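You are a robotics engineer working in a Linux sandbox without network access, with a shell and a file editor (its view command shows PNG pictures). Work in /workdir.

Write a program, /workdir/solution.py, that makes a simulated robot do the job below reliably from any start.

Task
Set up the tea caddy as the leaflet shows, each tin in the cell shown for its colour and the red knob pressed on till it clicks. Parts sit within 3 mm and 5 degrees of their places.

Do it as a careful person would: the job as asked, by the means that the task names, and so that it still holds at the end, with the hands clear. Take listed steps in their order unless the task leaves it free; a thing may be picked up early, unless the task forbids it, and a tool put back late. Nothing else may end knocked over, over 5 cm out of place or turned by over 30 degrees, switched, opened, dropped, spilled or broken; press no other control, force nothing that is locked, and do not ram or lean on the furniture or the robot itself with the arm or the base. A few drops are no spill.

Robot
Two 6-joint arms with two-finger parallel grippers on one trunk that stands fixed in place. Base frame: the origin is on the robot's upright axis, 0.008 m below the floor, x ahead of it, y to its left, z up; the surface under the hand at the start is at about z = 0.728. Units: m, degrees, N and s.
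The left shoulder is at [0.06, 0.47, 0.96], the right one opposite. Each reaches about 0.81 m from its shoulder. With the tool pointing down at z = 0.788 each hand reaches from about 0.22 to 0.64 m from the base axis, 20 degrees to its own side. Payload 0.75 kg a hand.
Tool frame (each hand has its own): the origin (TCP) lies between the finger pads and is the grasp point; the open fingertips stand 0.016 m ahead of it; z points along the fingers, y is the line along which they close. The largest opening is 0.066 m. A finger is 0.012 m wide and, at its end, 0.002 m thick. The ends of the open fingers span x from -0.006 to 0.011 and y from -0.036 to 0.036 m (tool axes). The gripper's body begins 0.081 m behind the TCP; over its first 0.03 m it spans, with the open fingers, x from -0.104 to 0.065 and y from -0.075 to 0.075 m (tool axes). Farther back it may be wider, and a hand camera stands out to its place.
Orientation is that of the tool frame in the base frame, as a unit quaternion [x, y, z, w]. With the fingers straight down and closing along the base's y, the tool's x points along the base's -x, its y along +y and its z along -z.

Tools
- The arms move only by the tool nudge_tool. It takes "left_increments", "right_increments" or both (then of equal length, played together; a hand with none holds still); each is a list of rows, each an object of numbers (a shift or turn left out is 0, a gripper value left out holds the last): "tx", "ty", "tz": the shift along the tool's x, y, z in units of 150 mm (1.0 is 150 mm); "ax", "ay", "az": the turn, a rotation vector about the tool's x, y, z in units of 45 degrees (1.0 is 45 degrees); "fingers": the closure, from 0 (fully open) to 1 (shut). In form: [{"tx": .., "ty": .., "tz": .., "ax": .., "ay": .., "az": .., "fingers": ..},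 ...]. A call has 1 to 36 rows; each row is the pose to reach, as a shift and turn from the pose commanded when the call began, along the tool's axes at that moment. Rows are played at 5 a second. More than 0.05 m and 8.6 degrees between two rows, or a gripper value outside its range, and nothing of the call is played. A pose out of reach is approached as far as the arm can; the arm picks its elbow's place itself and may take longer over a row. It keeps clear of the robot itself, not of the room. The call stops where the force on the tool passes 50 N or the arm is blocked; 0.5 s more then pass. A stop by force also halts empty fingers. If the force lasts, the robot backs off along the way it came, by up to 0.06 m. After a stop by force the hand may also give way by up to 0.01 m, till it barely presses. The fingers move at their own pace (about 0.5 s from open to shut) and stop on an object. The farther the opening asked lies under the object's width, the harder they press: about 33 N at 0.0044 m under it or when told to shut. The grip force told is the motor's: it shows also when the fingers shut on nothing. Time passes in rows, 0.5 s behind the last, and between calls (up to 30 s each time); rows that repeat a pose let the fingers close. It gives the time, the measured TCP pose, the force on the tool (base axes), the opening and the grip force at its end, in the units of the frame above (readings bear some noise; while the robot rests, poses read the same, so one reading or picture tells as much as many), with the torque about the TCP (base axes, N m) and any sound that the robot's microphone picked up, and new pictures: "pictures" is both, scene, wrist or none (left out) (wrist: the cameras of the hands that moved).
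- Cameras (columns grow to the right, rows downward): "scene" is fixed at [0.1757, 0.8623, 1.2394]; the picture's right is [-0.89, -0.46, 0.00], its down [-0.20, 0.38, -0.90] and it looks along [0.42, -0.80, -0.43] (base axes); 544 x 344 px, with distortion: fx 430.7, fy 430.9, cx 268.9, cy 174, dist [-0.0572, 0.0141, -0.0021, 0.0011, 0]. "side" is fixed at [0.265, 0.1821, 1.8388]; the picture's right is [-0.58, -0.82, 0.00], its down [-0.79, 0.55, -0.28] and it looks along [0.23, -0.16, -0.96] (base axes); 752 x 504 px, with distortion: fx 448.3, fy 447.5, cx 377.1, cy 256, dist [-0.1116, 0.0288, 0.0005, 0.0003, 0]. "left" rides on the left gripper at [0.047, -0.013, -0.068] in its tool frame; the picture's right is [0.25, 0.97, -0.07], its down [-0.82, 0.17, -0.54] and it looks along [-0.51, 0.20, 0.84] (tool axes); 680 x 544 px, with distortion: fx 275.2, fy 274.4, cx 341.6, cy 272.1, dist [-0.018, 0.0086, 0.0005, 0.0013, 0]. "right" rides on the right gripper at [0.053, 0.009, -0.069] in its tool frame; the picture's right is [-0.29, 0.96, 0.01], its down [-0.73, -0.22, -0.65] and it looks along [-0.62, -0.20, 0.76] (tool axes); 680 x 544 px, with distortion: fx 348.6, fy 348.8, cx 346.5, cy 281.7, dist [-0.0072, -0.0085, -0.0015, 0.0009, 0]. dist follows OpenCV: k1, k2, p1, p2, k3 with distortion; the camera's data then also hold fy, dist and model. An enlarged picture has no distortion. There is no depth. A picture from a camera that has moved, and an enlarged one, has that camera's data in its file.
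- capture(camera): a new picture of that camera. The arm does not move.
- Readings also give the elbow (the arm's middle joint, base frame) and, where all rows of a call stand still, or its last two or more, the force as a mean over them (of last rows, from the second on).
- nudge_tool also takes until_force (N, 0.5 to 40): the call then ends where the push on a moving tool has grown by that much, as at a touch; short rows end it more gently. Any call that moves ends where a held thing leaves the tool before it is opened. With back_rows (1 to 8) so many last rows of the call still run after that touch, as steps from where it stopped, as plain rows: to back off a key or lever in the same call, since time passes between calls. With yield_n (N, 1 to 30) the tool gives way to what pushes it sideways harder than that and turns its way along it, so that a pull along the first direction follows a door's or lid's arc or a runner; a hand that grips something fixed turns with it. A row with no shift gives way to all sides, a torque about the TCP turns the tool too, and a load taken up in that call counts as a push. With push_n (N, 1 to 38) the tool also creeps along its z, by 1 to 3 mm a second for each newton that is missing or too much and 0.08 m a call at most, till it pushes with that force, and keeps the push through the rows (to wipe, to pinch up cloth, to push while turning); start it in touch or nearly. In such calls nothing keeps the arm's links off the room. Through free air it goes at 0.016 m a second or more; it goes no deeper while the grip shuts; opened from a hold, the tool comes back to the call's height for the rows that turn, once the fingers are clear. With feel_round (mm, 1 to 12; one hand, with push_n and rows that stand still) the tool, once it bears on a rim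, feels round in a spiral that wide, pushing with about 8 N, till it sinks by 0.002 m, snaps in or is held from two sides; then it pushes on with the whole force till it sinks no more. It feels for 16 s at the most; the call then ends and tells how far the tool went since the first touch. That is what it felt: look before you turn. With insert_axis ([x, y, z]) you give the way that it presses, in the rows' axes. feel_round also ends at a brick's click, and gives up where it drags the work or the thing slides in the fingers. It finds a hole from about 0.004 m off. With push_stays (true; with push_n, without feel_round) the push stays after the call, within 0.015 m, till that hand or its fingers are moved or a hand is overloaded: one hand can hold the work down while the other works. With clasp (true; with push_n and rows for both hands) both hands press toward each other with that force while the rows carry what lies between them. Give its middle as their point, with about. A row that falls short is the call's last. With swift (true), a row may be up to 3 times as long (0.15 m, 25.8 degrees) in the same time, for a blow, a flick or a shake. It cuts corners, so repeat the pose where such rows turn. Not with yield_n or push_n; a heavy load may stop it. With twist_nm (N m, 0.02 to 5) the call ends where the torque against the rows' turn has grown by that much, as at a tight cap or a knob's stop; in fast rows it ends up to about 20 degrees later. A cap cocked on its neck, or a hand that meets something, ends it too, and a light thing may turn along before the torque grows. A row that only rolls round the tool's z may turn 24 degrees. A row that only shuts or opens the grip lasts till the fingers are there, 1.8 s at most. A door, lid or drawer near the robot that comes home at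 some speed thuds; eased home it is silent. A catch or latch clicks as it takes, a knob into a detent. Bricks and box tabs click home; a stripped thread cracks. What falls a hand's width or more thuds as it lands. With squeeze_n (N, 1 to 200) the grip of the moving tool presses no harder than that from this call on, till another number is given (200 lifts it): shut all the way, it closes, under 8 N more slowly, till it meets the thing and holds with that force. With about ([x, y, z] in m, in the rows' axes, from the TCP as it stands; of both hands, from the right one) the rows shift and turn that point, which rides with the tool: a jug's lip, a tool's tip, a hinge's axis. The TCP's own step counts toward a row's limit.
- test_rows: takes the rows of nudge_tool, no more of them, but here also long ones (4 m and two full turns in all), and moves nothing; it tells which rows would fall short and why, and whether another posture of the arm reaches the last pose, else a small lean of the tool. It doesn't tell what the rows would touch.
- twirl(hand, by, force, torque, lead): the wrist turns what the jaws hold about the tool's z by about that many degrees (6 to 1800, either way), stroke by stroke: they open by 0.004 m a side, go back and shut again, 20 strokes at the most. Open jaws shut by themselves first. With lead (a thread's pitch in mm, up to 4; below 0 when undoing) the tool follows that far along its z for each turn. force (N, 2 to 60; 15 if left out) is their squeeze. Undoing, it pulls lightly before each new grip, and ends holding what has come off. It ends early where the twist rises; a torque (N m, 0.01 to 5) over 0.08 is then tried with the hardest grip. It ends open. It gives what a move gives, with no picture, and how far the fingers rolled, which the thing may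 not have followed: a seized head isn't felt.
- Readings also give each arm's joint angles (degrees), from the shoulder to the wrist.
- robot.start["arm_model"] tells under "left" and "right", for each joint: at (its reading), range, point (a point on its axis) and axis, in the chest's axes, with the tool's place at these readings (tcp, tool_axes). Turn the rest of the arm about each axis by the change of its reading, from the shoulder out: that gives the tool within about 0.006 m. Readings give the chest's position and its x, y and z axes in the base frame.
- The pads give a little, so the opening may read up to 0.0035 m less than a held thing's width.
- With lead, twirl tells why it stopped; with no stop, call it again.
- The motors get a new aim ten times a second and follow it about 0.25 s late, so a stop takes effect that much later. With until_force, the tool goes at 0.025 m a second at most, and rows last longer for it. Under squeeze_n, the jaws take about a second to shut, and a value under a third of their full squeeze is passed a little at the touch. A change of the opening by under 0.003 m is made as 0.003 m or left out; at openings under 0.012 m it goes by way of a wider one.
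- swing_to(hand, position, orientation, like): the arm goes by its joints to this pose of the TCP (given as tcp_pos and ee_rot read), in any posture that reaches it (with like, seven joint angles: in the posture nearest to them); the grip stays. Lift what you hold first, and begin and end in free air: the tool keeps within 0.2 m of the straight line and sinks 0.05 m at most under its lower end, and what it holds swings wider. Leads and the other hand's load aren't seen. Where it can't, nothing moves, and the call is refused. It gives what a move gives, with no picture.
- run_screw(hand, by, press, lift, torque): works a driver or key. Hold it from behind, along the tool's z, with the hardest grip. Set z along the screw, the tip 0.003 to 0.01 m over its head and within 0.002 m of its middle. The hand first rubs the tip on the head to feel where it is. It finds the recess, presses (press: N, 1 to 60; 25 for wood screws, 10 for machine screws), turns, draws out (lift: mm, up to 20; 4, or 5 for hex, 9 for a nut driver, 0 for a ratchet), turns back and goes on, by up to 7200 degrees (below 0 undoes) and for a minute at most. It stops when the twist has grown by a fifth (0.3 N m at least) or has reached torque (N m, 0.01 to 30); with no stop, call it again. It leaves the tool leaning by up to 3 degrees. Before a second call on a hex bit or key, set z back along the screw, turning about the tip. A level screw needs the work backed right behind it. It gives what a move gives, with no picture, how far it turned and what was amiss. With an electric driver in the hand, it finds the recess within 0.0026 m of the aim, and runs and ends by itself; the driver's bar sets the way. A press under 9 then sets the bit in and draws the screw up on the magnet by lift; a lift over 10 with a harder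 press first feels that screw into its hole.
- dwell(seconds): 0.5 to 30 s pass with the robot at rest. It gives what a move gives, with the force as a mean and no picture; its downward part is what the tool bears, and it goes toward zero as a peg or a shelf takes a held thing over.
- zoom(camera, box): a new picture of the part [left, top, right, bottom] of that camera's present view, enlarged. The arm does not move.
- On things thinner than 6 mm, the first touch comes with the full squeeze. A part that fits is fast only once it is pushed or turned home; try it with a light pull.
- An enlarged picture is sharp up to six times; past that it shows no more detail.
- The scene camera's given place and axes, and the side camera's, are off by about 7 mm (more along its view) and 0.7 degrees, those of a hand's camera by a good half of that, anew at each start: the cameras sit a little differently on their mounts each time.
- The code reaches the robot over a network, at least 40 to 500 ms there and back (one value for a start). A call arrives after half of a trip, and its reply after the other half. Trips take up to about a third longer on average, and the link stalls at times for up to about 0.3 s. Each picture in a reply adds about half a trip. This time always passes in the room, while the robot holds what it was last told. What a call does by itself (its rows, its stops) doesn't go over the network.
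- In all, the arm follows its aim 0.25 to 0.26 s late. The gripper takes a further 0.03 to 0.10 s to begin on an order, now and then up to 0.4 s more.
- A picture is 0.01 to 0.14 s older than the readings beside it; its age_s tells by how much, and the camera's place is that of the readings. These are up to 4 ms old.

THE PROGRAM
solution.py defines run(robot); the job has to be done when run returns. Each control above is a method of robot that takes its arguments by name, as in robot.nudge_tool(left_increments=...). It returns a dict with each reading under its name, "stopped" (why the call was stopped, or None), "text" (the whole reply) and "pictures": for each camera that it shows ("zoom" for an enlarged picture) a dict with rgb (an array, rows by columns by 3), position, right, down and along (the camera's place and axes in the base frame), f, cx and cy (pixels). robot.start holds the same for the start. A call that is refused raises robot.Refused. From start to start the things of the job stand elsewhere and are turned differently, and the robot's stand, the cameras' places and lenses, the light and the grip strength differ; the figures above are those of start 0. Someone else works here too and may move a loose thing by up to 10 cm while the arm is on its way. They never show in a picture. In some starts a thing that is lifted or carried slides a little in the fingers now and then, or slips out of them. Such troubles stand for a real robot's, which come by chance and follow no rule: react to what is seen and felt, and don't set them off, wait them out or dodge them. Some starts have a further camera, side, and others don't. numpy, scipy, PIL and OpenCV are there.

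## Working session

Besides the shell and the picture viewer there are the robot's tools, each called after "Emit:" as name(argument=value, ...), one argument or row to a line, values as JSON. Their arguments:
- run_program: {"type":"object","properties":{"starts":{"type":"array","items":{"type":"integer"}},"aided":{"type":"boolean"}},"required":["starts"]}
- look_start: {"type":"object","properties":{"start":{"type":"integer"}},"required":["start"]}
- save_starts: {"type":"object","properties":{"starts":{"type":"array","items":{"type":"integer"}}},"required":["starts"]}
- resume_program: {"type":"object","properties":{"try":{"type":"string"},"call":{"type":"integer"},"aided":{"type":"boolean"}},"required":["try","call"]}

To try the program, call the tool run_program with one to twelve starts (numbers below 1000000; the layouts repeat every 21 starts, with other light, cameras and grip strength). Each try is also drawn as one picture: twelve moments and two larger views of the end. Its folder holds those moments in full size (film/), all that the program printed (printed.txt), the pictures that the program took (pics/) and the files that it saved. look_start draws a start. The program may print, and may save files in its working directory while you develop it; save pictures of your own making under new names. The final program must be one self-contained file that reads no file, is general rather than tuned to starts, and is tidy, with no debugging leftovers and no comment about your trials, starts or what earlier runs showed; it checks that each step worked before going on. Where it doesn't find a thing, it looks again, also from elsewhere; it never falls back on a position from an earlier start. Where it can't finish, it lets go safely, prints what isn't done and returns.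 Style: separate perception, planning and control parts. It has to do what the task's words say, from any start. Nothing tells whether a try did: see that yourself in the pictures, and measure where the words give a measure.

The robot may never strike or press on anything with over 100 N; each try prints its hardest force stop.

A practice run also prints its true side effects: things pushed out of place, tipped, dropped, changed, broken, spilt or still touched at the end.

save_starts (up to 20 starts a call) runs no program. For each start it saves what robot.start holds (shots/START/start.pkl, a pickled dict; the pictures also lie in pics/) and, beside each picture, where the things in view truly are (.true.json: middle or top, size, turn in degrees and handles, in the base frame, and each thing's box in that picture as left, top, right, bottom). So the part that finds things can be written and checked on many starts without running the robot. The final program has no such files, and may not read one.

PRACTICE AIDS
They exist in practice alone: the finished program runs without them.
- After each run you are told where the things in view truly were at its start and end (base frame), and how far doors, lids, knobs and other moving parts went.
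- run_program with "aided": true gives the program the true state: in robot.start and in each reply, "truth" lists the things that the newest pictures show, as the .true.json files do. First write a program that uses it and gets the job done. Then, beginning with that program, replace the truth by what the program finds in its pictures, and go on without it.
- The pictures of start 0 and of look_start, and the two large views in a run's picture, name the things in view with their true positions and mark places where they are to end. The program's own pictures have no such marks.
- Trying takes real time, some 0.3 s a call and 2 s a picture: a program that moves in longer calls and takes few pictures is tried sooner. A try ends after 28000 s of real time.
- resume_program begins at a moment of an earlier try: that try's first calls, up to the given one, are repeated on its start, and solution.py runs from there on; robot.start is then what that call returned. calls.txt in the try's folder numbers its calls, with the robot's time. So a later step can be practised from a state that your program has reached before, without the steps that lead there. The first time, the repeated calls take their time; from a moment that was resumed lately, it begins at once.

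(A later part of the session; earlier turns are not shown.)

```bash
cd /workdir && cat src/i_control.py; cat dev/live.py dev/hooks.py dev/truthy.py dev/mock.py dev/mockall.sh dev/ed.py build.py dev/lib.py
```

```text
# =============================================================================
# Control: moving soft joints that have friction
# =============================================================================

FRICTION = np.array([0.24, 0.6, 0.36, 0.12, 0.04, 0.25]) * DEG   # how far a joint trails its aim
DROOP = np.array([0, 2.3, 1.7, 0, 0, 0]) * DEG                   # per metre of the weight's lever
FINEST = np.array([0.05, 0.07, 0.1, 0.1, 0, 0.15]) * DEG         # smaller corrections are left out
STIFFNESS = np.array([43, 265, 227, 78, 37, 10.4])                # N m per radian
LEARNING = np.array([0.5, 0.6, 0.5, 0.3, 0.2, 0.3])
MOST_ROWS = 36


class Stopped(Trouble):
    """The robot ended a move early."""


def row_between(A, B):
    step = difference(A, B) / np.repeat([0.15, 45 * DEG], 3)
    return dict(zip(("tx", "ty", "tz", "ax", "ay", "az"), map(float, step)))


class Arm(Limb):
    """A limb with its motors' aim, and the leads of that aim at which each joint starts to move."""

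    def __init__(self, name, start):
        chain = Chain(name, start)
        super().__init__(chain, chain.read(start), start[name + "_gripper_width"])
        self.name, self.held = name, None
        self.aim, self.heading = self.neutral(self.q), np.zeros(6)
        self.leads = {sign: sign * FRICTION for sign in (-1, 1)}

    def neutral(self, q):
        return q - DROOP * self.chain.levers(q)

    def slack_aim(self):
        return self.neutral(self.q) + (self.leads[1] + self.leads[-1]) / 2

    def pressing_aim(self, force, point=PINCH, q=None):
        """The aim at which the tool, with the joints at q, presses with this force."""
        q = self.q if q is None else q
        bend = self.chain.jacobian(q + self.chain.error(q), point)[:3].T @ force / STIFFNESS
        slack = (self.leads[1] - self.leads[-1]) / 2
        return self.neutral(q) + self.leads[-1] + slack + bend + np.clip(2 * bend, -slack, slack)

    def adopt_trim(self):
        self.trim = inverse(self.chain.forward(self.q + self.chain.error(self.q))) @ self.tool.local

    def line(self, goal, step=6 * MM):
        """Joint readings along the straight way to the goal."""
        way = difference(self.tool.T, goal)
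        rows = int(max(norm(way[:3]) / step, norm(way[3:]) / (4 * DEG))) + 1
        poses = [between(self.tool.T, goal, k / rows) @ inverse(self.trim) for k in range(1, rows + 1)]
        if self.chain.strain(poses[-1]) > 1.25:
            raise Trouble(f"the {self.name} hand can't reach its place")
        return [self.chain.readings_for(T) for T in poses]

    def aims_for(self, path):
        """The motors' aims that draw the joints along a path of readings; the first takes up the slack."""
        aims, aim, resting = [], self.aim, self.q
        self.heading = np.zeros(6)
        for q in path:
            moves = np.abs(q - resting) > FINEST
            lead = np.where(q > resting, self.leads[1], self.leads[-1])
            if not aims:
                aims.append(np.where(moves & ((q > resting) != (aim > self.neutral(resting) + lead)),
                                     self.neutral(resting) + lead, aim))
            self.heading = np.where(moves, np.sign(q - resting), self.heading)
            aim, resting = np.where(moves, self.neutral(q) + lead, aim), np.where(moves, q, resting)
            aims.append(aim)
        return aims

    def learn(self):
        """After a move through free air, correct the leads by those that the joints needed."""
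        expected = np.where(self.heading > 0, self.leads[1], self.leads[-1])
        surprise = np.clip(self.aim - self.neutral(self.q) - expected, -DEG, DEG) * np.abs(self.heading) * LEARNING
        for sign in (-1, 1):
            self.leads[sign] = self.leads[sign] + surprise * np.where(self.heading == sign, 1, [0.4] * 3 + [1] * 3)
        width = np.clip(self.leads[1] - self.leads[-1], FRICTION, 3.5 * FRICTION)
        middle = np.clip((self.leads[1] + self.leads[-1]) / 2, -2 * DEG, 2 * DEG)
        self.leads = {sign: middle + sign * width / 2 for sign in (-1, 1)}


class Rig:
    """Both arms, and all the calls that move them."""

    def __init__(self, robot):
        self.robot, self.reply = robot, robot.start
        self.arms = self.left, self.right = [Arm(name, robot.start) for name in ("left", "right")]

    def other(self, arm):
        return self.right if arm is self.left else self.left

    def _read(self, reply):
        self.reply = reply
        for arm in self.arms:
            arm.q, arm.width = arm.chain.read(reply), reply[arm.name + "_gripper_width"]
            arm.place()

    def reset_aim(self, arm, aim=None):
        """Give the arm an absolute aim, so that later rows count from a known pose."""
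        aim = arm.slack_aim() if aim is None else aim
        T = arm.chain.forward(aim)
        self._read(self.robot.swing_to(hand=arm.name, position=T[:3, 3].tolist(),
                                       orientation=Rotation.from_matrix(T[:3, :3]).as_quat().tolist(),
                                       like=list(map(float, self.reply[arm.name + "_joint angles"]))))
        arm.aim = aim

    def play(self, aims, widths=None, **options):
        """Send each arm's aims as rows, with the fingers' opening where one is given."""
        count = max(map(len, aims.values()))
        for first in range(0, count, MOST_ROWS):
            rows = {}
            for arm, path in aims.items():
                part = [path[min(k, len(path) - 1)] for k in range(first, min(first + MOST_ROWS, count))]
                grip = {"fingers": float(np.clip(1 - widths[arm] / OPENING, 0, 1))} if arm in (widths or {}) else {}
                origin, arm.aim = arm.chain.forward(arm.aim), part[-1]
                rows[arm.name + "_increments"] = [{**row_between(origin, arm.chain.forward(q)), **grip} for q in part]
            self._read(self.robot.nudge_tool(**rows, **options))
            why = self.reply["stopped"] or ("out of reach" in self.reply["text"] and "a pose was out of reach")
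            if why:
                for arm in aims:
                    self.reset_aim(arm)
                raise Stopped(why)

    def follow(self, paths, widths=None):
        """Move through free air along paths of joint readings."""
        self.play({arm: arm.aims_for(path) for arm, path in paths.items()}, widths)
        for arm in paths:
            arm.learn()

    def settle(self, arm, goal, within=1.2 * MM, points=PINCH, step=6 * MM, tries=6):
        """Go straight to the goal, and correct until the given points of the tool are there."""
        for _ in range(tries):
            if np.linalg.norm(apply(goal, points) - apply(arm.tool.T, points), axis=-1).max() < within and \
                    norm(difference(goal, arm.tool.T)[3:]) < 0.8 * DEG:
                return
            self.follow({arm: arm.line(goal, step)})

    def feed(self, arm, goal, way, point=PINCH, force=3.0, stride=12 * MM):
        """Advance along `way` to the goal in growing steps, pressing with the force (N) on whatever blocks.

        Returns the distance that is left.
        """
        def miss():
            return apply(goal, point) - apply(arm.tool.T, point)

        step, stalls, aside = 4 * MM, 0, np.zeros(3)
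        while miss() @ way > MM and stalls < 2:
            before = miss() @ way
            aimed = max(before - step, 0)
            self.play({arm: arm.aims_for(arm.line(shift(aside - aimed * way) @ goal, 5 * MM))})
            left = miss() @ way
            if left - aimed < min(2.5 * MM, max(0.6 * (before - aimed), MM)):
                step, stalls = min(1.5 * step, stride), 0
                aside = np.clip(aside + 0.35 * (miss() - left * way), -2 * MM, 2 * MM)
            else:
                self.play({arm: [arm.pressing_aim(force * (1 + stalls / 2) * way, point)] * 2})
                step, stalls = 3 * MM, stalls + 1 + (aimed == 0) if before - miss() @ way < 1.5 * MM else 0
        return miss() @ way

    def grip(self, widths):
        self.play({arm: [arm.aim] * 2 for arm in widths}, widths)

    def relax(self, *arms):
        """Stop pressing: bring the aim back to where the joints stand."""
        self.ease({arm: arm.slack_aim() for arm in arms})

    def ease(self, aims):
        rows = int(max(np.abs(aim - arm.aim).max() for arm, aim in aims.items()) / DEG) + 2
        self.play({arm: list(np.linspace(arm.aim, aim, rows + 1)[1:]) for arm, aim in aims.items()})
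from hooks import *
for n in ['survey','carry_caddy','slot_in','stand_in','park','slide_rack','watch','thread_rod','fit_knob','touch','take','let_go']: announce(n)
ORDER='orange purple white black red green yellow teal'.split()
def run(robot):
    P,job,step=begin(robot); S=robot.start
    def full():
        T={}
        for c in('side','scene'):
            for t in P.capture(camera=c)['truth']: T[t['name']+str(t['centre'])]=t
        return dict(truth=list(T.values()))
    sol.find_caddy=lambda shots,w: tcaddy(S)
    def things(job,shots): F=full(); fill(job,F); pickle.dump((shots,F,S['pictures']),open('shots.pkl','wb'))
    sol.find_things=things
    def inst(f,part,*seat):
        s=job.seat(*seat)
        try: f(part,s)
        except Trouble as e:
            if part.parent is not job.caddy: raise
            print('!',e)
        d=inverse(s)@part.local; print(part.name[:5],G.n,v(d[:3,3]/MM),end='; ')
    steps=[job.survey,job.carry_caddy]+[lambda k=k:inst(job.slot_in,sorted([b for b in job.shorts if b.parent is not job.caddy],key=lambda b:b.p[0])[0],(1-k)*PITCH,0,1) for k in range(3)]
    steps+=[lambda:inst(job.slot_in,job.long,0,0),lambda:inst(job.slot_in,job.card,0,POCKET,0,POCKET_FLOOR)]
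    steps+=[lambda k=k:inst(job.stand_in,job.tins[ORDER[k]],(k%4-1.5)*PITCH,(.5-k//4)*PITCH) for k in range(8)]
    def press_knob(self,seat):
        rig,left,right,knob,rod=self.rig,self.left,self.right,job.knob,job.rod
        goal=lambda back: rod.T @ shift(back * Z) @ seat @ inverse(knob.local)
        self.eyes.track(self.eyes.views(left),{rod:THREADED,self.caddy:PUSHED,knob:.3*self.in_hand(left)})
        rig.settle(left,goal(15*MM),.9*MM,knob.local[:3,3])
        ax=rod.T[:3,2]; qs={left:left.line(goal(4*MM))[-1],right:right.line(shift(3.5*MM*ax)@right.tool.T)[-1]}; r0=right.tool.p.copy()
        for F in(0,2,4,7,10,14,18,22,26,30,34):
            rig.ease({left:left.pressing_aim(-F*ax,q=qs[left]),right:right.pressing_aim(F*ax,q=qs[right])})
            log('PRESS',F,v((knob.p-(rod.T@seat)[:3,3])/MM),v((right.tool.p-r0)/MM),rig.reply['text'][-1:])
            if G.pics and type(robot).__name__!='Mock': P.capture(camera='left')
        rig.relax(left,right); self.let_go(left,45*MM,rod)
        self.lift(left,.05*ax); self.lift(right,-.05*ax); self.retire(left); self.retire(right)
    Job.press_knob=press_knob
    steps+=[job.thread_rod,job.fit_knob]
    try:
        for k in range(step,len(steps)):
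            steps[k](); job.rig._read(P.dwell(seconds=.5)); checkpoint(job,k+1)
    except Exception: log(traceback.format_exc()); print('FAIL',[f'{f.name}:{f.lineno}' for f in traceback.extract_tb(sys.exc_info()[2]) if 'sol.py' in f.filename] or traceback.format_exc()[-300:],repr(sys.exc_info()[1]))
import sys,pickle,glob,time,traceback,functools
import sol; from truthy import *
sys.path.insert(0,'/workdir'); from mont import mont
np.set_printoptions(suppress=True,linewidth=200,precision=1)
_l=open('/workdir/dev/lib.py').read(); exec(_l[_l.index('def draw'):])
class G: forces=[]; n=0; t=0; log=None; truth=None; pics=True; job=None
def log(*a): print(f'{G.n} {G.t:.0f}s',*a,file=G.log,flush=True)
def v(x): return '['+' '.join(f'{k:.1f}' for k in x)+']'
U=spreads(1,1)
class Proxy:
    def __init__(s,r): s.r=r; s.start=r.start; s.Refused=r.Refused
    def __getattr__(s,k):
        if k.startswith('__'): raise AttributeError(k)
        def f(**kw):
            G.n+=1; r=getattr(s.r,k)(**kw); G.t=r.get('time',G.t)
            if r.get('truth'): G.truth=r['truth']
            odd={k:x for k,x in r.items() if not any(w in k for w in('left_','right_','allow a turn','chest','truth','pictures','text','time')) and x is not None}
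            if odd and k in('nudge_tool','swing_to','dwell'): log('!!',odd)
            return r
        return f
    def __reduce__(s): return (int,())
def wrapm(cls,name,after=None,before=None):
    f=getattr(cls,name)
    @functools.wraps(f)
    def g(self,*a,**k):
        c=before(self,*a,**k) if before else None
        r=f(self,*a,**k)
        if after: after(self,r,c,*a,**k)
        return r
    setattr(cls,name,g)
def a_play(rig,r,c,aims,widths=None,**k):
    who=[f.name for f in traceback.extract_stack()[:-2] if f.name not in('g','follow')][-1]
    for a in aims: G.forces.append((a.chain,a.q,a.aim,rig.reply[a.name+'_force'],rig.reply[a.name+'_wrist_torque']))
    for a in aims: log('   .',who,a.name[0],len(aims[a]),v(a.tool.p/MM),'over',v((a.chain.forward(a.aim)-a.chain.forward(a.neutral(a.q)))[:3,3]/MM),'w',round(a.width/MM,1),'F',v(rig.reply[a.name+'_force']))
wrapm(Rig,'play',a_play)
def a_settle(rig,r,n,arm,goal,within=0,points=PINCH,*a,**k): log('  settle',G.n-n,v(np.reshape(apply(arm.tool.T,points)-apply(goal,points),(-1,3)).mean(0)/MM),v(difference(goal,arm.tool.T)[3:]/DEG))
wrapm(Rig,'settle',a_settle,lambda *a,**k:G.n)
def a_feed(rig,r,n,arm,goal,way,point=PINCH,*a,**k): log('  feed',G.n-n,v((apply(arm.tool.T,point)-apply(goal,point))/MM))
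wrapm(Rig,'feed',a_feed,lambda *a,**k:G.n)
def a_fit(eyes,fit,c,views,loose,*a,**k):
    who=[f.name for f in traceback.extract_stack()[:-2] if f.name not in('g','track')][-1]
    log('  fit',who,*[f'| {f.name} {"%d %.2f"%fit.support(f) if f in loose else ""} {v(difference(s,f.local)/U)}' for f,s in zip(fit.frames,fit.starts)])
    if G.pics: mont([draw(x,fit) for x in views],min(len(views),3),f'fit_{G.n:04d}.jpg')
wrapm(Eyes,'fit',a_fit)
def announce(name):
    def before(job,*a,**k): log(name.upper(),*[x.name for x in a if hasattr(x,'name')])
    wrapm(Job,name,None,before)
def checkpoint(job,step):
    pickle.dump((job,step,G.n),open(f'ck_{G.t:.1f}_{G.n}.pkl','wb')); log('CHECKPOINT',step); pickle.dump(G.forces,open('forces.pkl','wb'))
def begin(robot):
    G.log=open('log.txt','w'); P=Proxy(robot); step=0
    if type(robot).__name__=='Mock': G.job=robot.job; G.job.rig.robot=P; G.n=0; return P,G.job,1
    if robot.start.get('time',1)>0:
        for f in sorted(glob.glob(f'/workdir/runs/*/ck_{robot.start["time"]:.1f}_*.pkl'))[::-1]:
            job,step,G.n=pickle.load(open(f,'rb'))
            if norm(np.subtract(job.rig.reply['left_tcp_pos'],robot.start['left_tcp_pos']))<.002: break
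        job.rig.robot=job.eyes.robot=P
        for b in job.world.things:
            b.shape={'caddy':CADDY,'knob':KNOB,'rod':ROD,'card':CARD,'short divider':SHORT,'long divider':LONG,'rack':RACK,'rest':REST}.get(b.name,TIN)
    else: job=Job(P)
    G.job=job; return P,job,step
import sol; from sol import *
NAMES=dict(assam='red',rooibos='orange',chamomile='yellow',green='green',mint='teal',berry='purple',jasmine='white',chai='black')
def truth(r,n): return [t for t in r['truth'] if t['name']==n]
def tscale(S): return truth(S,'caddy handle')[0]['size'][2]/.329
def tcaddy(S):
    t=truth(S,'tea caddy')[0]; return pose(turn(Z*t['yaw']*DEG),[*t['centre'][:2],t['foot_top_z'][0]])@shift([0,-.005,0])
def fill(job,S):
    w=job.world; s=w.scale; job.shorts=[]; job.tins={}
    for t in S['truth']:
        n=t['name']; T=pose(turn(Z*t['yaw']*DEG),[*t['centre'][:2],t['foot_top_z'][0]])
        if 'tin' in n: c=NAMES[n.split()[0]]; job.tins[c]=w.add(c+' tin',TIN,c,T)
        if 'knob' in n: job.knob=w.add('knob',KNOB,'red',T)
        if 'short' in n: job.shorts.append(w.add(n,SHORT,'birch',T))
        if 'long' in n: job.long=w.add(n,LONG,'birch',T); w.add('rack',RACK,'grey',T@shift([0,-.04*s,-.008*s]))
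        if 'card' in n: job.card=w.add('card',CARD,'blue',T)
        if n=='caddy handle':
            a=(t['yaw']+90)%180+(0 if t['tilt']==90 else 7.5)
            job.rod=w.add('rod',ROD,'oak',pose(turn(Z*a*DEG)@turn(Y*t['tilt']*DEG),t['centre'])@shift([0,0,-ROD_LENGTH/2*MM*s]))
            w.add('rest',REST,'grey',pose(turn(Z*a*DEG),[*t['centre'][:2],w.table]))
    for b in job.shorts+[job.long,job.card]: b.put(b.T,w.named('rack'))
def offline(start):
    import pickle,json,glob
    S=pickle.load(open(f'/workdir/shots/{start}/start.pkl','rb')); tr={}
    for f in glob.glob(f'/workdir/shots/{start}/**/*.true.json',recursive=True):
        J=json.load(open(f))
        for t in (J if isinstance(J,list) else J['things']): tr[t['name']+str(t['centre'])]=t
    S['truth']=list(tr.values()); job=Job(type('R',(),dict(start=S))); w=job.world
    w.scale=tscale(S); job.caddy=w.add('caddy',CADDY,'oak',tcaddy(S)); w.table=w.floor=job.caddy.p[2]; fill(job,S); return job
import os,sys,time
os.makedirs('/tmp/mock'+sys.argv[1],exist_ok=True); os.chdir('/tmp/mock'+sys.argv[1])
import live; from hooks import *
Eyes.views=lambda *a,**k:[]; Eyes.track=lambda *a,**k:[]; live.checkpoint=lambda *a:0
class Mock:
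    class Refused(Exception): pass
    def __init__(s,st):
        s.job=offline(st); s.start=s.job.rig.reply; s.t=0
        s.cmd={a.name:a.chain.forward(a.aim) for a in s.job.arms}; s.w={a.name:.066 for a in s.job.arms}; s.q={a.name:a.q for a in s.job.arms}
    def reply(s):
        r=dict(stopped=None,text='',time=s.t)
        for a in s.job.arms:
            n=a.name; aim=a.chain.solve(s.cmd[n]); aim=aim+DROOP*a.chain.levers(aim); q=s.q[n]=np.clip(s.q[n],aim-FRICTION,aim+FRICTION); T=a.chain.forward(q)
            j=np.zeros(7); j[MOVING_JOINTS]=q*a.chain.signs/DEG
            r.update({n+'_joint angles':j,n+'_tcp_pos':T[:3,3],n+'_ee_rot':Rotation.from_matrix(T[:3,:3]).as_quat(),n+'_gripper_width':s.w[n],n+'_force':[0,0,0],n+'_wrist_torque':[0,0,0]})
        return r
    def dwell(s,seconds): return s.reply()
    def swing_to(s,hand,position,orientation,like): s.cmd[hand]=pose(Rotation.from_quat(orientation).as_matrix(),position); return s.reply()
    def nudge_tool(s,**k):
        for a in s.job.arms:
            rows=k.get(a.name+'_increments')
            if rows:
                Ts=[pose()]+[twist(np.array([r.get(c,0) for c in'tx ty tz ax ay az'.split()])*np.repeat([.15,45*DEG],3)) for r in rows]
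                for A,B in zip(Ts,Ts[1:]): d=difference(A,B); assert norm(d[:3])<.05 and norm(d[3:])<8.6*DEG,d
                s.cmd[a.name]=s.cmd[a.name]@Ts[-1]; n=len(rows)
                if 'fingers' in rows[-1]:
                    p=apply(a.tool.T,PINCH)[None]; near=[b for b in s.job.world.things if b.distance(p)[0]<.002]
                    s.w[a.name]=max([(1-rows[-1]['fingers'])*.066]+[(.01 if abs(a.tool.T[:3,1]@b.T[:3,0])>.5 else .044*b.scale) if b.shape is CADDY else thickness_of(b) for b in near[:1]])
        s.t+=n*.2+.8; return s.reply()
for st in map(int,sys.argv[1:]):
    t=time.time(); m=Mock(st); print('##',st,end=' '); live.run(m); print(f'sim {m.t:.0f}s calls {G.n} cpu {time.time()-t:.0f}s',flush=True)
cd /workdir/dev; python3 mock.py 0 1 2 3 4 5 6 7 8 9 > /tmp/m1.txt 2>&1 & python3 mock.py 10 11 12 13 14 15 16 17 18 19 > /tmp/m2.txt 2>&1; wait; cat /tmp/m1.txt /tmp/m2.txt | sed -E 's/([a-z ]{4,6} [0-9]+ \[[^]]*\]; )*([a-z ]{4,6} [0-9]+) \[[^]]*\];/\2/'
def sub(f,a,b,n=1):
    f='/workdir/'+f; s=open(f).read(); assert a in s,(f,a); open(f,'w').write(s.replace(a,b) if n==0 else s.replace(a,b,n))
def cut(f,a,b,new=''):
    f='/workdir/'+f; s=open(f).read(); i=s.index(a); j=len(s) if b is None else s.index(b,i); open(f,'w').write(s[:i]+new+s[j:])
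def app(f,s): open('/workdir/'+f,'a').write(s)
import glob,sys
s=''.join(open(f).read() for f in sorted(glob.glob('/workdir/src/*.py')))
open('/workdir/dev/sol.py','w').write(s); compile(s,'sol','exec')
if sys.argv[1:]==['final']: open('/workdir/solution.py','w').write(s)
else: open('/workdir/solution.py','w').write("import sys; sys.path.insert(0,'/workdir/dev')\nfrom live import run\n")
print(len(s.splitlines()),'lines')
import glob,os,pickle,json,sys,time
for _f in sorted(glob.glob('/workdir/src/*.py')): exec(compile(open(_f).read(),_f,'exec'))
sys.path.insert(0,'/workdir')
from mont import mont
np.set_printoptions(suppress=True,linewidth=200,precision=3)
def draw(view,fit=None,bodies=None,scene=None,k=1,masks=False):
    im=cv2.resize(view.rgb[...,::-1],None,fx=k,fy=k,interpolation=cv2.INTER_CUBIC).copy()
    es=[e for e in fit.edges if e.view is view] if fit else [Edges(view,b,scene or bodies) for b in bodies]
    for e in es:
        if not len(e): continue
        e.place()
        for i,p in enumerate(e.pixels):
            m=getattr(e,'matched',None)
            c=(255,0,255) if m is None else ((0,255,0) if e.outline[i] else (255,255,0)) if m[i] else ((0,0,255) if e.outline[i] else (255,0,0))
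            a,b=((p+.5+s*1.5*e.tangent[i])*k-.5 for s in (-1,1))
            cv2.line(im,tuple((a*16).astype(int)),tuple((b*16).astype(int)),c,1,cv2.LINE_AA,4)
    if masks:
        for b in view.masks:
            for s in b.shape.solids:
                P=b.outside(s)
                for i,j in {tuple(sorted((t[a],t[a-1]))) for t in ConvexHull(s).simplices for a in range(3)}:
                    L=P[i]+np.linspace(0,1,30)[:,None]*(P[j]-P[i]); px=view.project(L); px=px[view.holds(px,-50)]
                    if len(px)>1: cv2.polylines(im,[(px*k).astype(np.int32)],False,(0,200,255),1)
    return im
```

```bash
cd /workdir && cat src/j_job.py
```

```text
# =============================================================================
# The job
# =============================================================================

STANDING = spreads((3, 3, 1), (0.3, 0.3, 1))
STANDING_ROUND = spreads((3, 3, 1), (0.3, 0.3, 0))
SLOTTED = spreads((2.5, 1.5, 1.5), (1.5, 0.5, 1))
IN_HAND = spreads((2, 0.4, 2), (1.2, 2.5, 1))
RESTING = {TIN: STANDING_ROUND, KNOB: STANDING_ROUND, ROD: spreads(3, (1, 1, 0))}
SEATED = spreads((0.8, 0.6, 2.5), (0.5, 1.5, 0.4))
THREADED = spreads((0.4, 0.4, 3), (0.08, 0.08, 0))
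PUSHED = spreads((2, 2, 0.2), (0.02, 0.02, 0.8))


class Job:
    def __init__(self, robot):
        self.rig, self.world = Rig(robot), World()
        self.left, self.right = self.arms = self.rig.arms
        self.eyes = Eyes(robot, self.world, self.arms)
        self.planner = Planner(self.world, self.arms)

    # ---- moving about ----

    def travel(self, arm, goal, width=None, make_way=True):
        path, other = self.planner.route(arm, goal, width), self.rig.other(arm)
        if path is None and make_way and not other.held:
            self.retire(other, make_way=False)
            path = self.planner.route(arm, goal, width)
        if path is None:
            raise Trouble(f"no free way for the {arm.name} hand")
        arm.trim = pose()
        self.rig.follow({arm: path}, None if width is None else {arm: width})

    def look_from(self, arm, eye, target, roll=0, width=OPENING, make_way=True):
        """Aim the camera at a spot on the table; places are those for the left arm, mirrored for the right."""
        mirror = np.array([1, arm.chain.side, 1])
        T = self.planner.gaze(arm.chain, mirror * eye, mirror * (*target, self.world.table), roll * arm.chain.side)
        self.travel(arm, T, width, make_way)

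    def retire(self, arm, make_way=True):
        self.look_from(arm, (0.30, 0.36, 1.13), (0.42, 0.25), 0, None, make_way)

    def watch(self, arm, points, distance, elevation, crowd=(), ignore=()):
        for T in itertools.islice(self.planner.viewpoints(arm, points, distance, elevation, crowd, ignore), 12):
            if self.planner.route(arm, T, OPENING) is not None:
                return self.travel(arm, T, OPENING)
        raise Trouble(f"no viewpoint for the {arm.name} camera")

    # ---- getting to know the scene ----

    def survey(self):
        world, shots = self.world, []
        for arm in self.arms:
            self.rig.reset_aim(arm)
        for arm in sorted(self.arms, key=lambda a: -a.tool.p[2]):
            self.retire(arm)
        for arm in self.arms:
            for eye, target, roll, width in SURVEY:
                self.look_from(arm, eye, target, roll, width * MM)
                shots.append(self.eyes.shot(arm))
            self.retire(arm)
            calibrate_mount(arm.chain, shots[-len(SURVEY):])
        for shot in shots:
            shot.refresh()
        self.understand(shots)

    def understand(self, shots):
        world = self.world
        self.caddy = world.add("caddy", CADDY, "oak", find_caddy(shots, world))
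        calibration = Calibration([arm.chain for arm in self.arms], self.caddy)
        waiting = shots
        for spread in (spreads(14, 3), spreads(6, 1.5)):
            waiting = [shot for shot in waiting if not calibration.add(shot, spread)]
            calibration.solve()
            for shot in shots:
                shot.refresh()
        for arm in self.arms:
            arm.place()
        world.table = world.floor = self.caddy.p[2]
        world.scale = self.caddy.scale
        find_things(self, shots)

    # ---- taking and leaving parts ----

    def in_hand(self, arm):
        return spread_about(arm.held, arm.tool.T @ shift(PINCH), IN_HAND)

    def confirm(self, arm, part, spread):
        if self.eyes.track(self.eyes.views(arm), {part: spread}):
            raise Trouble(f"the {part.name} isn't where it was")

    def reach_for(self, arm, part, grip, station, spread):
        self.travel(arm, shift(station.way_out) @ part.T @ grip, station.width)
        self.confirm(arm, part, spread)
        self.rig.settle(arm, shift(station.way_out) @ part.T @ grip, 3 * MM)
        self.rig.settle(arm, part.T @ grip, 2 * MM)
        self.confirm(arm, part, 0.4 * spread)
        self.rig.settle(arm, part.T @ grip, 1.2 * MM)

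    def check_hold(self, arm, part, thickness):
        if not max(thickness - 5 * MM, 1.2 * MM) < arm.width < thickness + 4 * MM:
            raise Trouble(f"the {arm.name} hand doesn't hold the {part.name}")

    def take(self, arm, part, grip, thickness):
        self.rig.grip({arm: 0})
        self.check_hold(arm, part, thickness)
        off = difference(pose(), inverse(arm.tool.T) @ part.T @ grip) * (1, 0, 1, 0, 1, 0)
        part.put(arm.tool.T @ twist(off) @ inverse(grip), arm.tool)
        arm.held = part

    def lift(self, arm, way):
        self.rig.follow({arm: arm.line(shift(way) @ arm.tool.T, 8 * MM)})

    def let_go(self, arm, width, onto=None):
        if arm.held:
            self.rig.relax(arm)
            arm.held.put(arm.held.T, onto)
        arm.held = None
        self.rig.grip({arm: width})
        self.rig.reset_aim(arm, arm.aim)

    def pick(self, move):
        arm, part = move.arm, move.part
        part.put(move.poses[0], part.parent)
        self.reach_for(arm, part, move.grip, move.source, RESTING.get(part.shape, SLOTTED))
        self.take(arm, part, move.grip, thickness_of(part))
        self.lift(arm, move.source.way_out)
        self.check_hold(arm, part, thickness_of(part))

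    def park(self, move):
        """Stand a tin or the knob on a free spot."""
        arm, part = move.arm, move.part
        self.pick(move)
        self.travel(arm, shift(move.target.way_out) @ move.poses[-1] @ inverse(part.local))
        self.check_hold(arm, part, thickness_of(part))
        self.confirm(arm, part, self.in_hand(arm))
        goal = move.poses[-1] @ inverse(part.local)
        self.rig.settle(arm, shift(6 * MM * Z) @ goal, 3 * MM)
        self.rig.feed(arm, shift(-2 * MM * Z) @ goal, -Z, force=2.0)
        self.let_go(arm, move.target.width)
        part.put(shift((*part.p[:2], self.world.table)))
        self.lift(arm, move.target.way_out)
        self.confirm(arm, part, STANDING_ROUND)

    def slide_rack(self, goal):
        arm, rack = self.left, self.world.named("rack")
        move = plan_slide(self.planner, arm, rack, goal)
        self.reach_for(arm, rack, move.grip, move.source, STANDING)
        self.take(arm, rack, move.grip, thickness_of(rack))
        self.rig.play({arm: arm.aims_for(arm.line(goal @ inverse(rack.local), 3 * MM))})
        self.let_go(arm, move.target.width)
        rack.put(pose(turn(Z * yaw_of(rack.T)), (*rack.p[:2], goal[2, 3])))
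        self.lift(arm, move.target.way_out)
        self.confirm(arm, rack, STANDING)

    # ---- bringing the caddy within reach ----

    def carry_caddy(self):
        caddy, rig = self.caddy, self.rig
        goal, height, grips = plan_carry(self.planner, caddy)
        for arm, (grip, station, _) in grips.items():
            self.reach_for(arm, caddy, grip, station, STANDING)
        rig.grip({arm: 0 for arm in self.arms})
        for arm, (_, _, thickness) in grips.items():
            self.check_hold(arm, caddy, thickness)
        holds = {arm: inverse(caddy.T) @ arm.tool.T for arm in self.arms}
        stops = [shift(height * Z) @ caddy.T] * 2 + [shift(height * Z) @ goal, shift(8 * MM * Z) @ goal]
        for T in stops:
            rows = int(norm(T[:3, 3] - caddy.p) / (12 * MM)) + 1
            rig.follow({arm: [arm.chain.readings_for(between(caddy.T, T, k / rows) @ hold @ inverse(arm.trim))
                              for k in range(1, rows + 1)] for arm, hold in holds.items()})
            caddy.put(T)
        for arm in self.arms:
            arm.leads = {sign: sign * FRICTION for sign in (-1, 1)}
        rig.play({arm: arm.aims_for(arm.line(shift(-2 * MM * Z) @ goal @ hold, 3 * MM)) for arm, hold in holds.items()})
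        caddy.put(goal)
        for arm, (_, station, _) in grips.items():
            self.let_go(arm, station.width)
            self.lift(arm, station.way_out)
        self.eyes.track(self.eyes.views(self.left) + self.eyes.views(self.right), {caddy: STANDING})

    # ---- dividers, card and tins ----

    def seat(self, x, y, quarter_turns=0, z=FLOOR):
        return pose(turn(Z * quarter_turns * np.pi / 2), np.array([x, y, z]) * MM * self.world.scale)

    def align(self, arm, focus):
        """Measure where the held part and the caddy are, with both cameras."""
        self.check_hold(arm, arm.held, thickness_of(arm.held))
        views = self.eyes.views(arm) + self.eyes.views(self.rig.other(arm), focus)
        lost = self.eyes.track(views, {arm.held: self.in_hand(arm), self.caddy: PUSHED})
        if lost:
            raise Trouble(f"lost sight of the {lost[0].name}")

    def bring_over(self, move, focus):
        """Fetch a part and hold it over its place, with the other hand's camera on the focus points."""
        arm, target = move.arm, move.target
        self.pick(move)
        self.travel(arm, shift(target.way_out) @ move.poses[-1] @ inverse(move.part.local))
        crowd = arm.bodies + self.planner.ghost(arm, move.poses[-1] @ move.grip, target.width).bodies
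        self.watch(self.rig.other(arm), focus, 0.24, 35, crowd, [move.part])

    def leave_seated(self, move, seat, spread):
        """Let go, back off and return how far the part sits from its seat, in the seat's axes."""
        arm, part = move.arm, move.part
        self.let_go(arm, move.target.width, self.caddy)
        self.lift(arm, 45 * MM * Z)
        part.local = seat
        views = self.eyes.views(arm) + self.eyes.views(self.rig.other(arm), part.outside(part.shape.vertices))
        if self.eyes.track(views, {part: spread, self.caddy: PUSHED}):
            raise Trouble(f"the {part.name} isn't in its place")
        return difference(seat, part.local)

    def insert(self, arm, seat, out, depth, lead, focus, slack=3 * MM):
        """Guide the held part's leading points into an opening that lies `depth` from its seat along `out`."""
        part, caddy, rig = arm.held, self.caddy, self.rig

        def goal(back):
            return caddy.T @ shift(back * out) @ seat @ inverse(part.local)

        self.align(arm, focus)
        for _ in range(6):
            rig.settle(arm, goal(depth + 7 * MM), 2.5 * MM, apply(part.local, lead))
            self.align(arm, focus)
            rig.settle(arm, goal(depth + 2.5 * MM), 1.1 * MM, apply(part.local, lead))
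            if rig.feed(arm, goal(-0.5 * MM), -caddy.T[:3, :3] @ out, apply(part.local, lead).mean(0)) < slack:
                return
        raise Trouble(f"the {part.name} doesn't go in")

    def slot_in(self, part, seat):
        """Lower a divider or the card into its grooves."""
        arm, caddy = self.left, self.caddy
        depth = RIM * MM * caddy.scale - seat[2, 3]
        hover = ((POST_TOP if part.shape is LONG else RIM) * caddy.scale + 12) * MM
        target = Station(twins(part, caddy.T @ seat), hover * Z, thickness_of(part) + 8 * MM)
        move = plan_move(self.planner, arm, part, [target], 10)
        if move is None:
            self.slide_rack(nearer_rack(self.planner, arm, self.world.named("rack"), part, target))
            move = plan_move(self.planner, arm, part, [target])
        seat = inverse(caddy.T) @ move.poses[-1]
        foot = np.outer((-1, 0, 1), X) * part.shape.vertices[:, 0].max() * part.scale
        focus = apply(move.poses[-1], np.vstack([foot + (depth + rise * MM) * Z for rise in (3, 25)]))
        self.bring_over(move, focus)
        self.insert(arm, seat, Z, depth, foot, focus)
        off = self.leave_seated(move, seat, SEATED)
        if apply(twist(off), foot)[:, 2].max() > 2.5 * MM:
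            raise Trouble(f"the {part.name} isn't down")

    def stand_in(self, tin, seat):
        """Stand a tin in the middle of its cell."""
        arm, caddy, rig = self.right, self.caddy, self.rig
        target = Station(spun(caddy.T @ seat), (TIN_HEIGHT * tin.scale + 20) * MM * Z, thickness_of(tin) + 8 * MM)
        for bound in (4, 8, 12, 20, 20):
            move = plan_move(self.planner, arm, tin, [target], bound)
            if move:
                break
            self.park(plan_access(self.planner, arm, tin, [arm]))
        else:
            raise Trouble(f"no grip for the {tin.name}")
        seat = inverse(caddy.T) @ move.poses[-1]
        focus = apply(move.poses[-1], corners((-18, -18, 55), (18, 18, TIN_HEIGHT)) * MM * tin.scale)
        self.bring_over(move, focus)

        def goal(rise):
            return shift(rise * Z) @ caddy.T @ seat @ inverse(tin.local)

        self.align(arm, focus)
        for rise in (target.way_out[2] - 5 * MM, RIM * MM, 7 * MM):
            rig.settle(arm, goal(rise), 2.5 * MM, tin.local[:3, 3])
        self.align(arm, focus)
        for within in (0.9, 1.0, 1.2, 1.4, 1.6):
            rig.settle(arm, goal(3.5 * MM), within * MM, tin.local[:3, 3])
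            rig.feed(arm, goal(-MM), -Z, tin.local[:3, 3], force=1.5)
            if norm(difference(caddy.T @ seat, tin.T)[:2]) < (within + 0.2) * MM:
                break
        off = self.leave_seated(move, seat, spreads((2, 2, 0.5), (0.2, 0.2, 0)))
        if norm(off[:2]) > 2.2 * MM:
            raise Trouble(f"the {tin.name} stands off the middle of its cell")

    # ---- the handle ----

    def thread_rod(self):
        """The right hand leads the rod through its post; the left takes it over and leads it through the other."""
        caddy, rod, left, right = self.caddy, self.world.named("rod"), self.left, self.right
        first, second = plan_threading(self.planner, caddy, rod)
        tip = ROD_LENGTH * MM * rod.scale * Z[None]

        def before(face):
            return caddy.outside(corners((face + 3, -10, HOLE - 10), (face + 40, 10, HOLE + 10)) * MM)

        def lead_through(arm, seat, face):
            depth = face * MM * caddy.scale - apply(seat, tip)[0, 0]
            self.insert(arm, seat, X, depth, tip, before(face))

        seats = [inverse(caddy.T) @ move.poses[-1] for move in (first, second)]
        self.bring_over(first, before(LENGTH + POST))
        lead_through(right, seats[0], LENGTH + POST)
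        spin = pose(turn(Z * yaw_of(inverse(seats[0]) @ seats[1])))
        rod.local = rod.local @ spin
        above = Station([rod.T], -45 * MM * (rod.T @ second.grip)[:3, 2], second.target.width)
        self.reach_for(left, rod, second.grip, above, self.in_hand(right))
        self.take(left, rod, second.grip, thickness_of(rod))
        self.rig.relax(right)
        right.held = None
        self.let_go(right, first.target.width)
        self.lift(right, -45 * MM * right.tool.T[:3, 2])
        crowd = left.bodies + self.planner.ghost(left, second.poses[-1] @ second.grip).bodies
        self.watch(right, before(-LENGTH), 0.24, 35, crowd, [rod])
        lead_through(left, seats[1], -LENGTH)
        self.leave_seated(second, seats[1], THREADED)

    def touch(self, move):
        """Put the fingertips on a part's end face."""
        arm, part = move.arm, move.part
        grip = inverse(part.T) @ move.poses[0] @ move.grip
        self.travel(arm, shift(move.source.way_out) @ part.T @ grip, OPENING)
        self.eyes.track(self.eyes.views(arm), {part: THREADED, self.caddy: PUSHED})
        self.rig.grip({arm: move.source.width})
        self.rig.settle(arm, shift(0.1 * move.source.way_out) @ part.T @ grip, 1.5 * MM)

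    def fit_knob(self):
        caddy, rig, left, right = self.caddy, self.rig, self.left, self.right
        knob, rod = self.world.named("knob"), self.world.named("rod")
        on_stub = shift((ROD_LENGTH - ROD_STUB) * MM * rod.scale * Z)
        target = Station(spun(rod.T @ on_stub), 50 * MM * rod.T[:3, 2], thickness_of(knob) + 16 * MM)
        for bound in (3, 6, 10, 20):
            move = plan_move(self.planner, left, knob, [target], bound)
            if move:
                break
            self.park(plan_access(self.planner, right, knob, self.arms))
        else:
            raise Trouble("no grip for the knob")
        seat = inverse(rod.T) @ move.poses[-1]
        focus = apply(move.poses[-1], corners((-14, -14, 2), (14, 14, 50)) * MM)
        self.bring_over(move, focus)

        def goal(back):
            return rod.T @ shift(back * Z) @ seat @ inverse(knob.local)

        self.align(left, focus)
        rig.settle(left, goal(32 * MM), 2 * MM, knob.local[:3, 3])
        self.align(left, focus)
        self.touch(plan_touch(self.planner, right, rod, 0, -1))
        self.press_knob(seat)
```

```bash
cd /workdir && ls runs/020_start0 | head -50 | tr '\n' ' '; grep -n -B12 -A6 '!!' runs/020_start0/log.txt | cut -c1-260 | tail -50; tail -5 runs/020_start0/calls.txt | cut -c1-600; ls runs/020_start7 | grep ck_
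```

```text
calls.txt ck_53.7_37.pkl ck_98.2_66.pkl film film.png fit_0039.jpg fit_0044.jpg fit_0046.jpg fit_0048.jpg fit_0065.jpg fit_0068.jpg fit_0070.jpg fit_0078.jpg fit_0082.jpg forces.pkl log.txt pics printed.txt shots.pkl solution.py 92 136.0 s nudge_tool
93 137.4 s nudge_tool
94 138.8 s nudge_tool
95 140.2 s nudge_tool
96 140.9 s swing_to
ck_148.3_105.pkl
ck_190.1_137.pkl
ck_231.0_172.pkl
ck_276.9_205.pkl
ck_322.1_239.pkl
ck_384.5_285.pkl
ck_426.1_318.pkl
ck_473.8_355.pkl
ck_56.3_37.pkl
ck_96.9_63.pkl
```

```bash
cd /workdir && tail -42 runs/020_start13/log.txt | cut -c1-200
```

```text
67 114s    . travel l 30 [465.0 274.9 804.3] over [-2.9 3.4 -8.1] w 12.9 F [-0.1 -0.2 2.4]
68 114s   fit confirm | short divider 16 0.18 [0.5 0.6 0.1 -1.1 0.0 -1.3] | hand  [-0.1 0.3 0.0 0.0 -0.0 -0.1]
68 114s   fit confirm | short divider 46 0.92 [5.0 4.9 1.3 -1.4 0.3 0.5] | hand  [-0.1 0.2 0.0 -0.0 -0.0 0.0]
69 116s    . settle l 3 [459.7 280.6 801.9] over [0.3 2.4 4.4] w 12.9 F [3.4 -2.1 -1.3]
69 116s   settle 1 [-0.4 0.1 -2.1] [0.4 0.1 0.2]
70 118s    . settle l 8 [459.3 282.3 763.2] over [-2.6 2.6 -5.6] w 12.9 F [0.2 -0.5 0.1]
71 119s    . settle l 2 [459.5 280.7 763.8] over [0.9 1.0 4.4] w 12.9 F [3.4 -1.9 -2.0]
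71 119s   settle 2 [-0.6 0.2 -0.2] [0.1 -0.1 -0.2]
72 119s   fit confirm | short divider 57 0.95 [-0.5 0.3 0.2 1.0 0.0 -0.0] | hand  [0.5 0.8 0.5 -0.3 0.1 -0.0]
73 120s    . settle l 2 [460.0 280.3 764.5] over [1.9 0.0 -2.9] w 12.9 F [-3.0 2.0 1.6]
73 120s   settle 1 [-0.3 0.4 0.3] [-0.4 -0.1 -0.1]
73 120s TAKE left short divider
74 122s    . grip l 2 [460.4 280.1 764.5] over [1.5 0.2 -3.0] w 3.7 F [-2.4 1.6 0.8]
75 124s    . lift l 7 [461.0 280.1 803.4] over [4.6 -1.8 9.4] w 3.7 F [-0.8 0.1 -2.2]
76 127s    . travel r 11 [339.1 -334.2 1059.6] over [0.2 -0.3 5.1] w 33.7 F [0.5 0.8 -0.6]
77 132s    . travel l 22 [235.9 -66.4 829.6] over [0.6 2.9 -9.1] w 3.7 F [0.6 -1.8 0.1]
77 132s WATCH right
78 138s    . travel r 23 [412.8 -85.4 870.8] over [-2.5 3.1 -2.9] w 66.0 F [-4.5 -3.3 0.1]
81 138s   fit align | short divider 260 0.97 [-0.9 0.2 -0.2 0.0 -0.8 -0.0] | caddy 157 0.55 [1.1 -0.7 0.0 0.0 0.0 -0.3] | hand  [0.0 0.2 0.4 -0.3 0.1 0.2] | hand  [0.3 0.5 0.5 0.1 -0.1 -0.0]
81 138s   fit align | short divider 259 0.98 [-1.9 0.2 -1.1 0.2 -2.4 0.3] | caddy 155 0.55 [2.5 -0.1 1.2 -0.0 -0.0 0.8] | hand  [-1.9 0.2 2.1 0.2 0.5 0.5] | hand  [0.4 1.7 -0.3 0.5 0.1 -0.4]
81 138s Traceback (most recent call last):
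  File "/workdir/dev/live.py", line 40, in run
    steps[k](); job.rig._read(P.dwell(seconds=.5)); checkpoint(job,k+1)
    ~~~~~~~~^^
  File "/workdir/dev/live.py", line 21, in <lambda>
    steps=[job.survey,job.carry_caddy]+[lambda k=k:inst(job.slot_in,sorted([b for b in job.shorts if b.parent is not job.caddy],key=lambda b:b.p[0])[0],(1-k)*PITCH,0,1) for k in range(3)]
                                                   ~~~~^^^^^^^^^^^^^^^^^^^^^^^^^^^^^^^^^^^^^^^^^^^^^^^^^^^^^^^^^^^^^^^^^^^^^^^^^^^^^^^^^^^^^^^^^^^^^^^^^^^^^^^^^^^^^^^^^
  File "/workdir/dev/live.py", line 16, in inst
    try: f(part,s)
         ~^^^^^^^^
  File "/workdir/dev/hooks.py", line 27, in g
    r=f(self,*a,**k)
  File "/workdir/dev/sol.py", line 1562, in slot_in
    self.insert(arm, seat, Z, depth, foot, focus)
    ~~~~~~~~~~~^^^^^^^^^^^^^^^^^^^^^^^^^^^^^^^^^^
  File "/workdir/dev/sol.py", line 1539, in insert
    self.align(arm, focus)
    ~~~~~~~~~~^^^^^^^^^^^^
  File "/workdir/dev/sol.py", line 1511, in align
    raise Trouble(f"lost sight of the {lost[0].name}")
sol.Trouble: lost sight of the caddy
```

```bash
cd /workdir && sed -n 1,200p runs/020_start13/log.txt | grep -A32 'CARRY' | cut -c1-200; tail -32 runs/020_start0/log.txt | head -14 | cut -c1-200
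```

```text
37 59s CARRY_CADDY
38 64s    . travel l 19 [631.4 83.5 893.3] over [-1.9 -0.2 -12.7] w 34.0 F [0.7 -1.7 1.0]
39 64s   fit confirm | caddy 109 0.98 [0.3 0.6 -0.2 -0.0 -0.1 -0.1] | hand  [-0.0 0.0 -0.2 -0.1 0.0 0.0]
39 64s   settle 0 [-2.3 -0.8 1.6] [-0.2 0.0 0.3]
40 67s    . settle l 10 [633.7 84.4 842.9] over [-0.8 3.6 -13.5] w 34.0 F [1.7 -1.4 1.8]
40 67s   settle 1 [-0.0 0.1 1.0] [-0.1 0.1 0.1]
41 67s   fit confirm | caddy 117 1.00 [-0.4 -0.0 -0.0 -0.0 -0.0 0.1] | hand  [-0.1 -0.3 -0.1 0.0 -0.1 0.0]
42 68s    . settle l 2 [633.0 84.6 841.2] over [1.0 2.8 1.5] w 34.0 F [3.5 -3.1 -1.4]
42 68s   settle 1 [-0.7 -0.2 -0.7] [-0.1 0.2 0.1]
43 72s    . travel r 12 [514.1 -174.8 895.1] over [1.3 2.6 -4.9] w 34.0 F [-4.9 -2.3 -0.6]
44 72s   fit confirm | caddy 83 0.99 [0.7 -1.3 -0.2 -0.1 0.1 0.0] | hand  [-0.1 0.1 -0.2 0.0 -0.2 0.0]
45 73s    . settle r 2 [513.3 -176.7 888.7] over [1.2 -2.9 6.0] w 34.0 F [5.4 3.3 -0.1]
46 74s    . settle r 2 [515.6 -176.5 894.6] over [3.2 -1.6 7.1] w 34.0 F [-0.2 -0.1 -1.3]
46 74s   settle 2 [1.2 0.2 2.0] [-0.1 -0.1 0.2]
47 77s    . settle r 10 [514.4 -177.4 843.3] over [-0.5 -3.7 -9.0] w 34.0 F [0.0 0.5 2.0]
47 77s   settle 1 [0.0 -0.8 0.7] [-0.1 -0.2 0.1]
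48 77s   fit confirm | caddy 95 0.99 [-0.3 0.7 0.0 0.0 0.0 -0.0] | hand  [0.5 -0.2 0.2 0.1 0.2 -0.1]
49 78s    . settle r 2 [514.6 -176.7 841.4] over [2.3 -2.2 -4.4] w 34.0 F [-3.7 -2.6 0.4]
50 79s    . settle r 2 [516.0 -176.9 840.8] over [0.9 -2.4 6.9] w 34.0 F [4.8 3.5 -1.0]
51 80s    . settle r 2 [515.6 -177.0 842.2] over [0.4 -1.8 6.7] w 34.0 F [4.9 3.1 -1.2]
51 80s   settle 3 [0.6 -0.3 -0.4] [-0.0 -0.1 0.2]
52 82s    . grip l 2 [632.0 84.7 838.6] over [1.9 2.8 4.1] w 9.9 F [7.3 -5.8 -0.2]
52 82s    . grip r 2 [514.9 -177.1 842.3] over [1.1 -1.7 6.7] w 9.9 F [2.2 1.3 0.9]
53 84s    . carry_caddy l 7 [629.0 84.2 885.5] over [6.4 2.2 23.6] w 9.9 F [-1.7 -0.2 -5.7]
53 84s    . carry_caddy r 7 [512.3 -177.0 892.9] over [4.6 -1.1 19.2] w 9.9 F [1.2 0.8 -5.3]
54 85s    . carry_caddy l 2 [630.4 84.2 891.5] over [6.3 2.7 24.9] w 9.9 F [0.8 -1.5 -3.6]
54 85s    . carry_caddy r 2 [513.4 -177.1 898.4] over [5.0 -1.1 19.2] w 9.9 F [0.3 1.8 -6.2]
55 91s    . carry_caddy l 26 [278.0 142.7 899.1] over [-0.8 0.7 6.4] w 9.9 F [2.2 -4.3 -3.9]
55 91s    . carry_caddy r 26 [287.5 -144.2 904.9] over [-1.0 1.5 7.6] w 9.9 F [2.0 5.7 -3.4]
56 93s    . carry_caddy l 6 [277.2 143.8 845.4] over [-0.2 1.0 -2.4] w 9.9 F [1.0 0.1 -2.0]
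56 93s    . carry_caddy r 6 [287.8 -143.5 850.6] over [-1.6 -0.2 -3.3] w 9.9 F [0.2 -0.1 -1.1]
57 94s    . carry_caddy l 4 [278.1 143.1 838.2] over [0.9 3.6 -6.4] w 9.9 F [-1.7 1.3 6.5]
57 94s    . carry_caddy r 5 [287.7 -144.4 842.8] over [0.3 -3.2 -7.9] w 9.9 F [-1.4 -1.2 8.5]
92 136s    . feed l 3 [218.0 -49.3 811.4] over [-1.4 0.7 -6.5] w 4.2 F [-0.7 1.7 0.9]
93 137s    . feed l 4 [218.8 -51.1 803.0] over [1.7 3.1 -7.7] w 4.2 F [-1.2 1.2 0.6]
94 139s    . feed l 4 [219.5 -51.2 792.8] over [1.1 4.2 -8.1] w 4.2 F [-0.1 0.2 1.8]
96 141s Traceback (most recent call last):
  File "/workdir/dev/live.py", line 40, in run
    steps[k](); job.rig._read(P.dwell(seconds=.5)); checkpoint(job,k+1)
    ~~~~~~~~^^
  File "/workdir/dev/live.py", line 21, in <lambda>
    steps=[job.survey,job.carry_caddy]+[lambda k=k:inst(job.slot_in,sorted([b for b in job.shorts if b.parent is not job.caddy],key=lambda b:b.p[0])[0],(1-k)*PITCH,0,1) for k in range(3)]
                                                   ~~~~^^^^^^^^^^^^^^^^^^^^^^^^^^^^^^^^^^^^^^^^^^^^^^^^^^^^^^^^^^^^^^^^^^^^^^^^^^^^^^^^^^^^^^^^^^^^^^^^^^^^^^^^^^^^^^^^^
  File "/workdir/dev/live.py", line 16, in inst
    try: f(part,s)
         ~^^^^^^^^
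  File "/workdir/dev/hooks.py", line 27, in g
```

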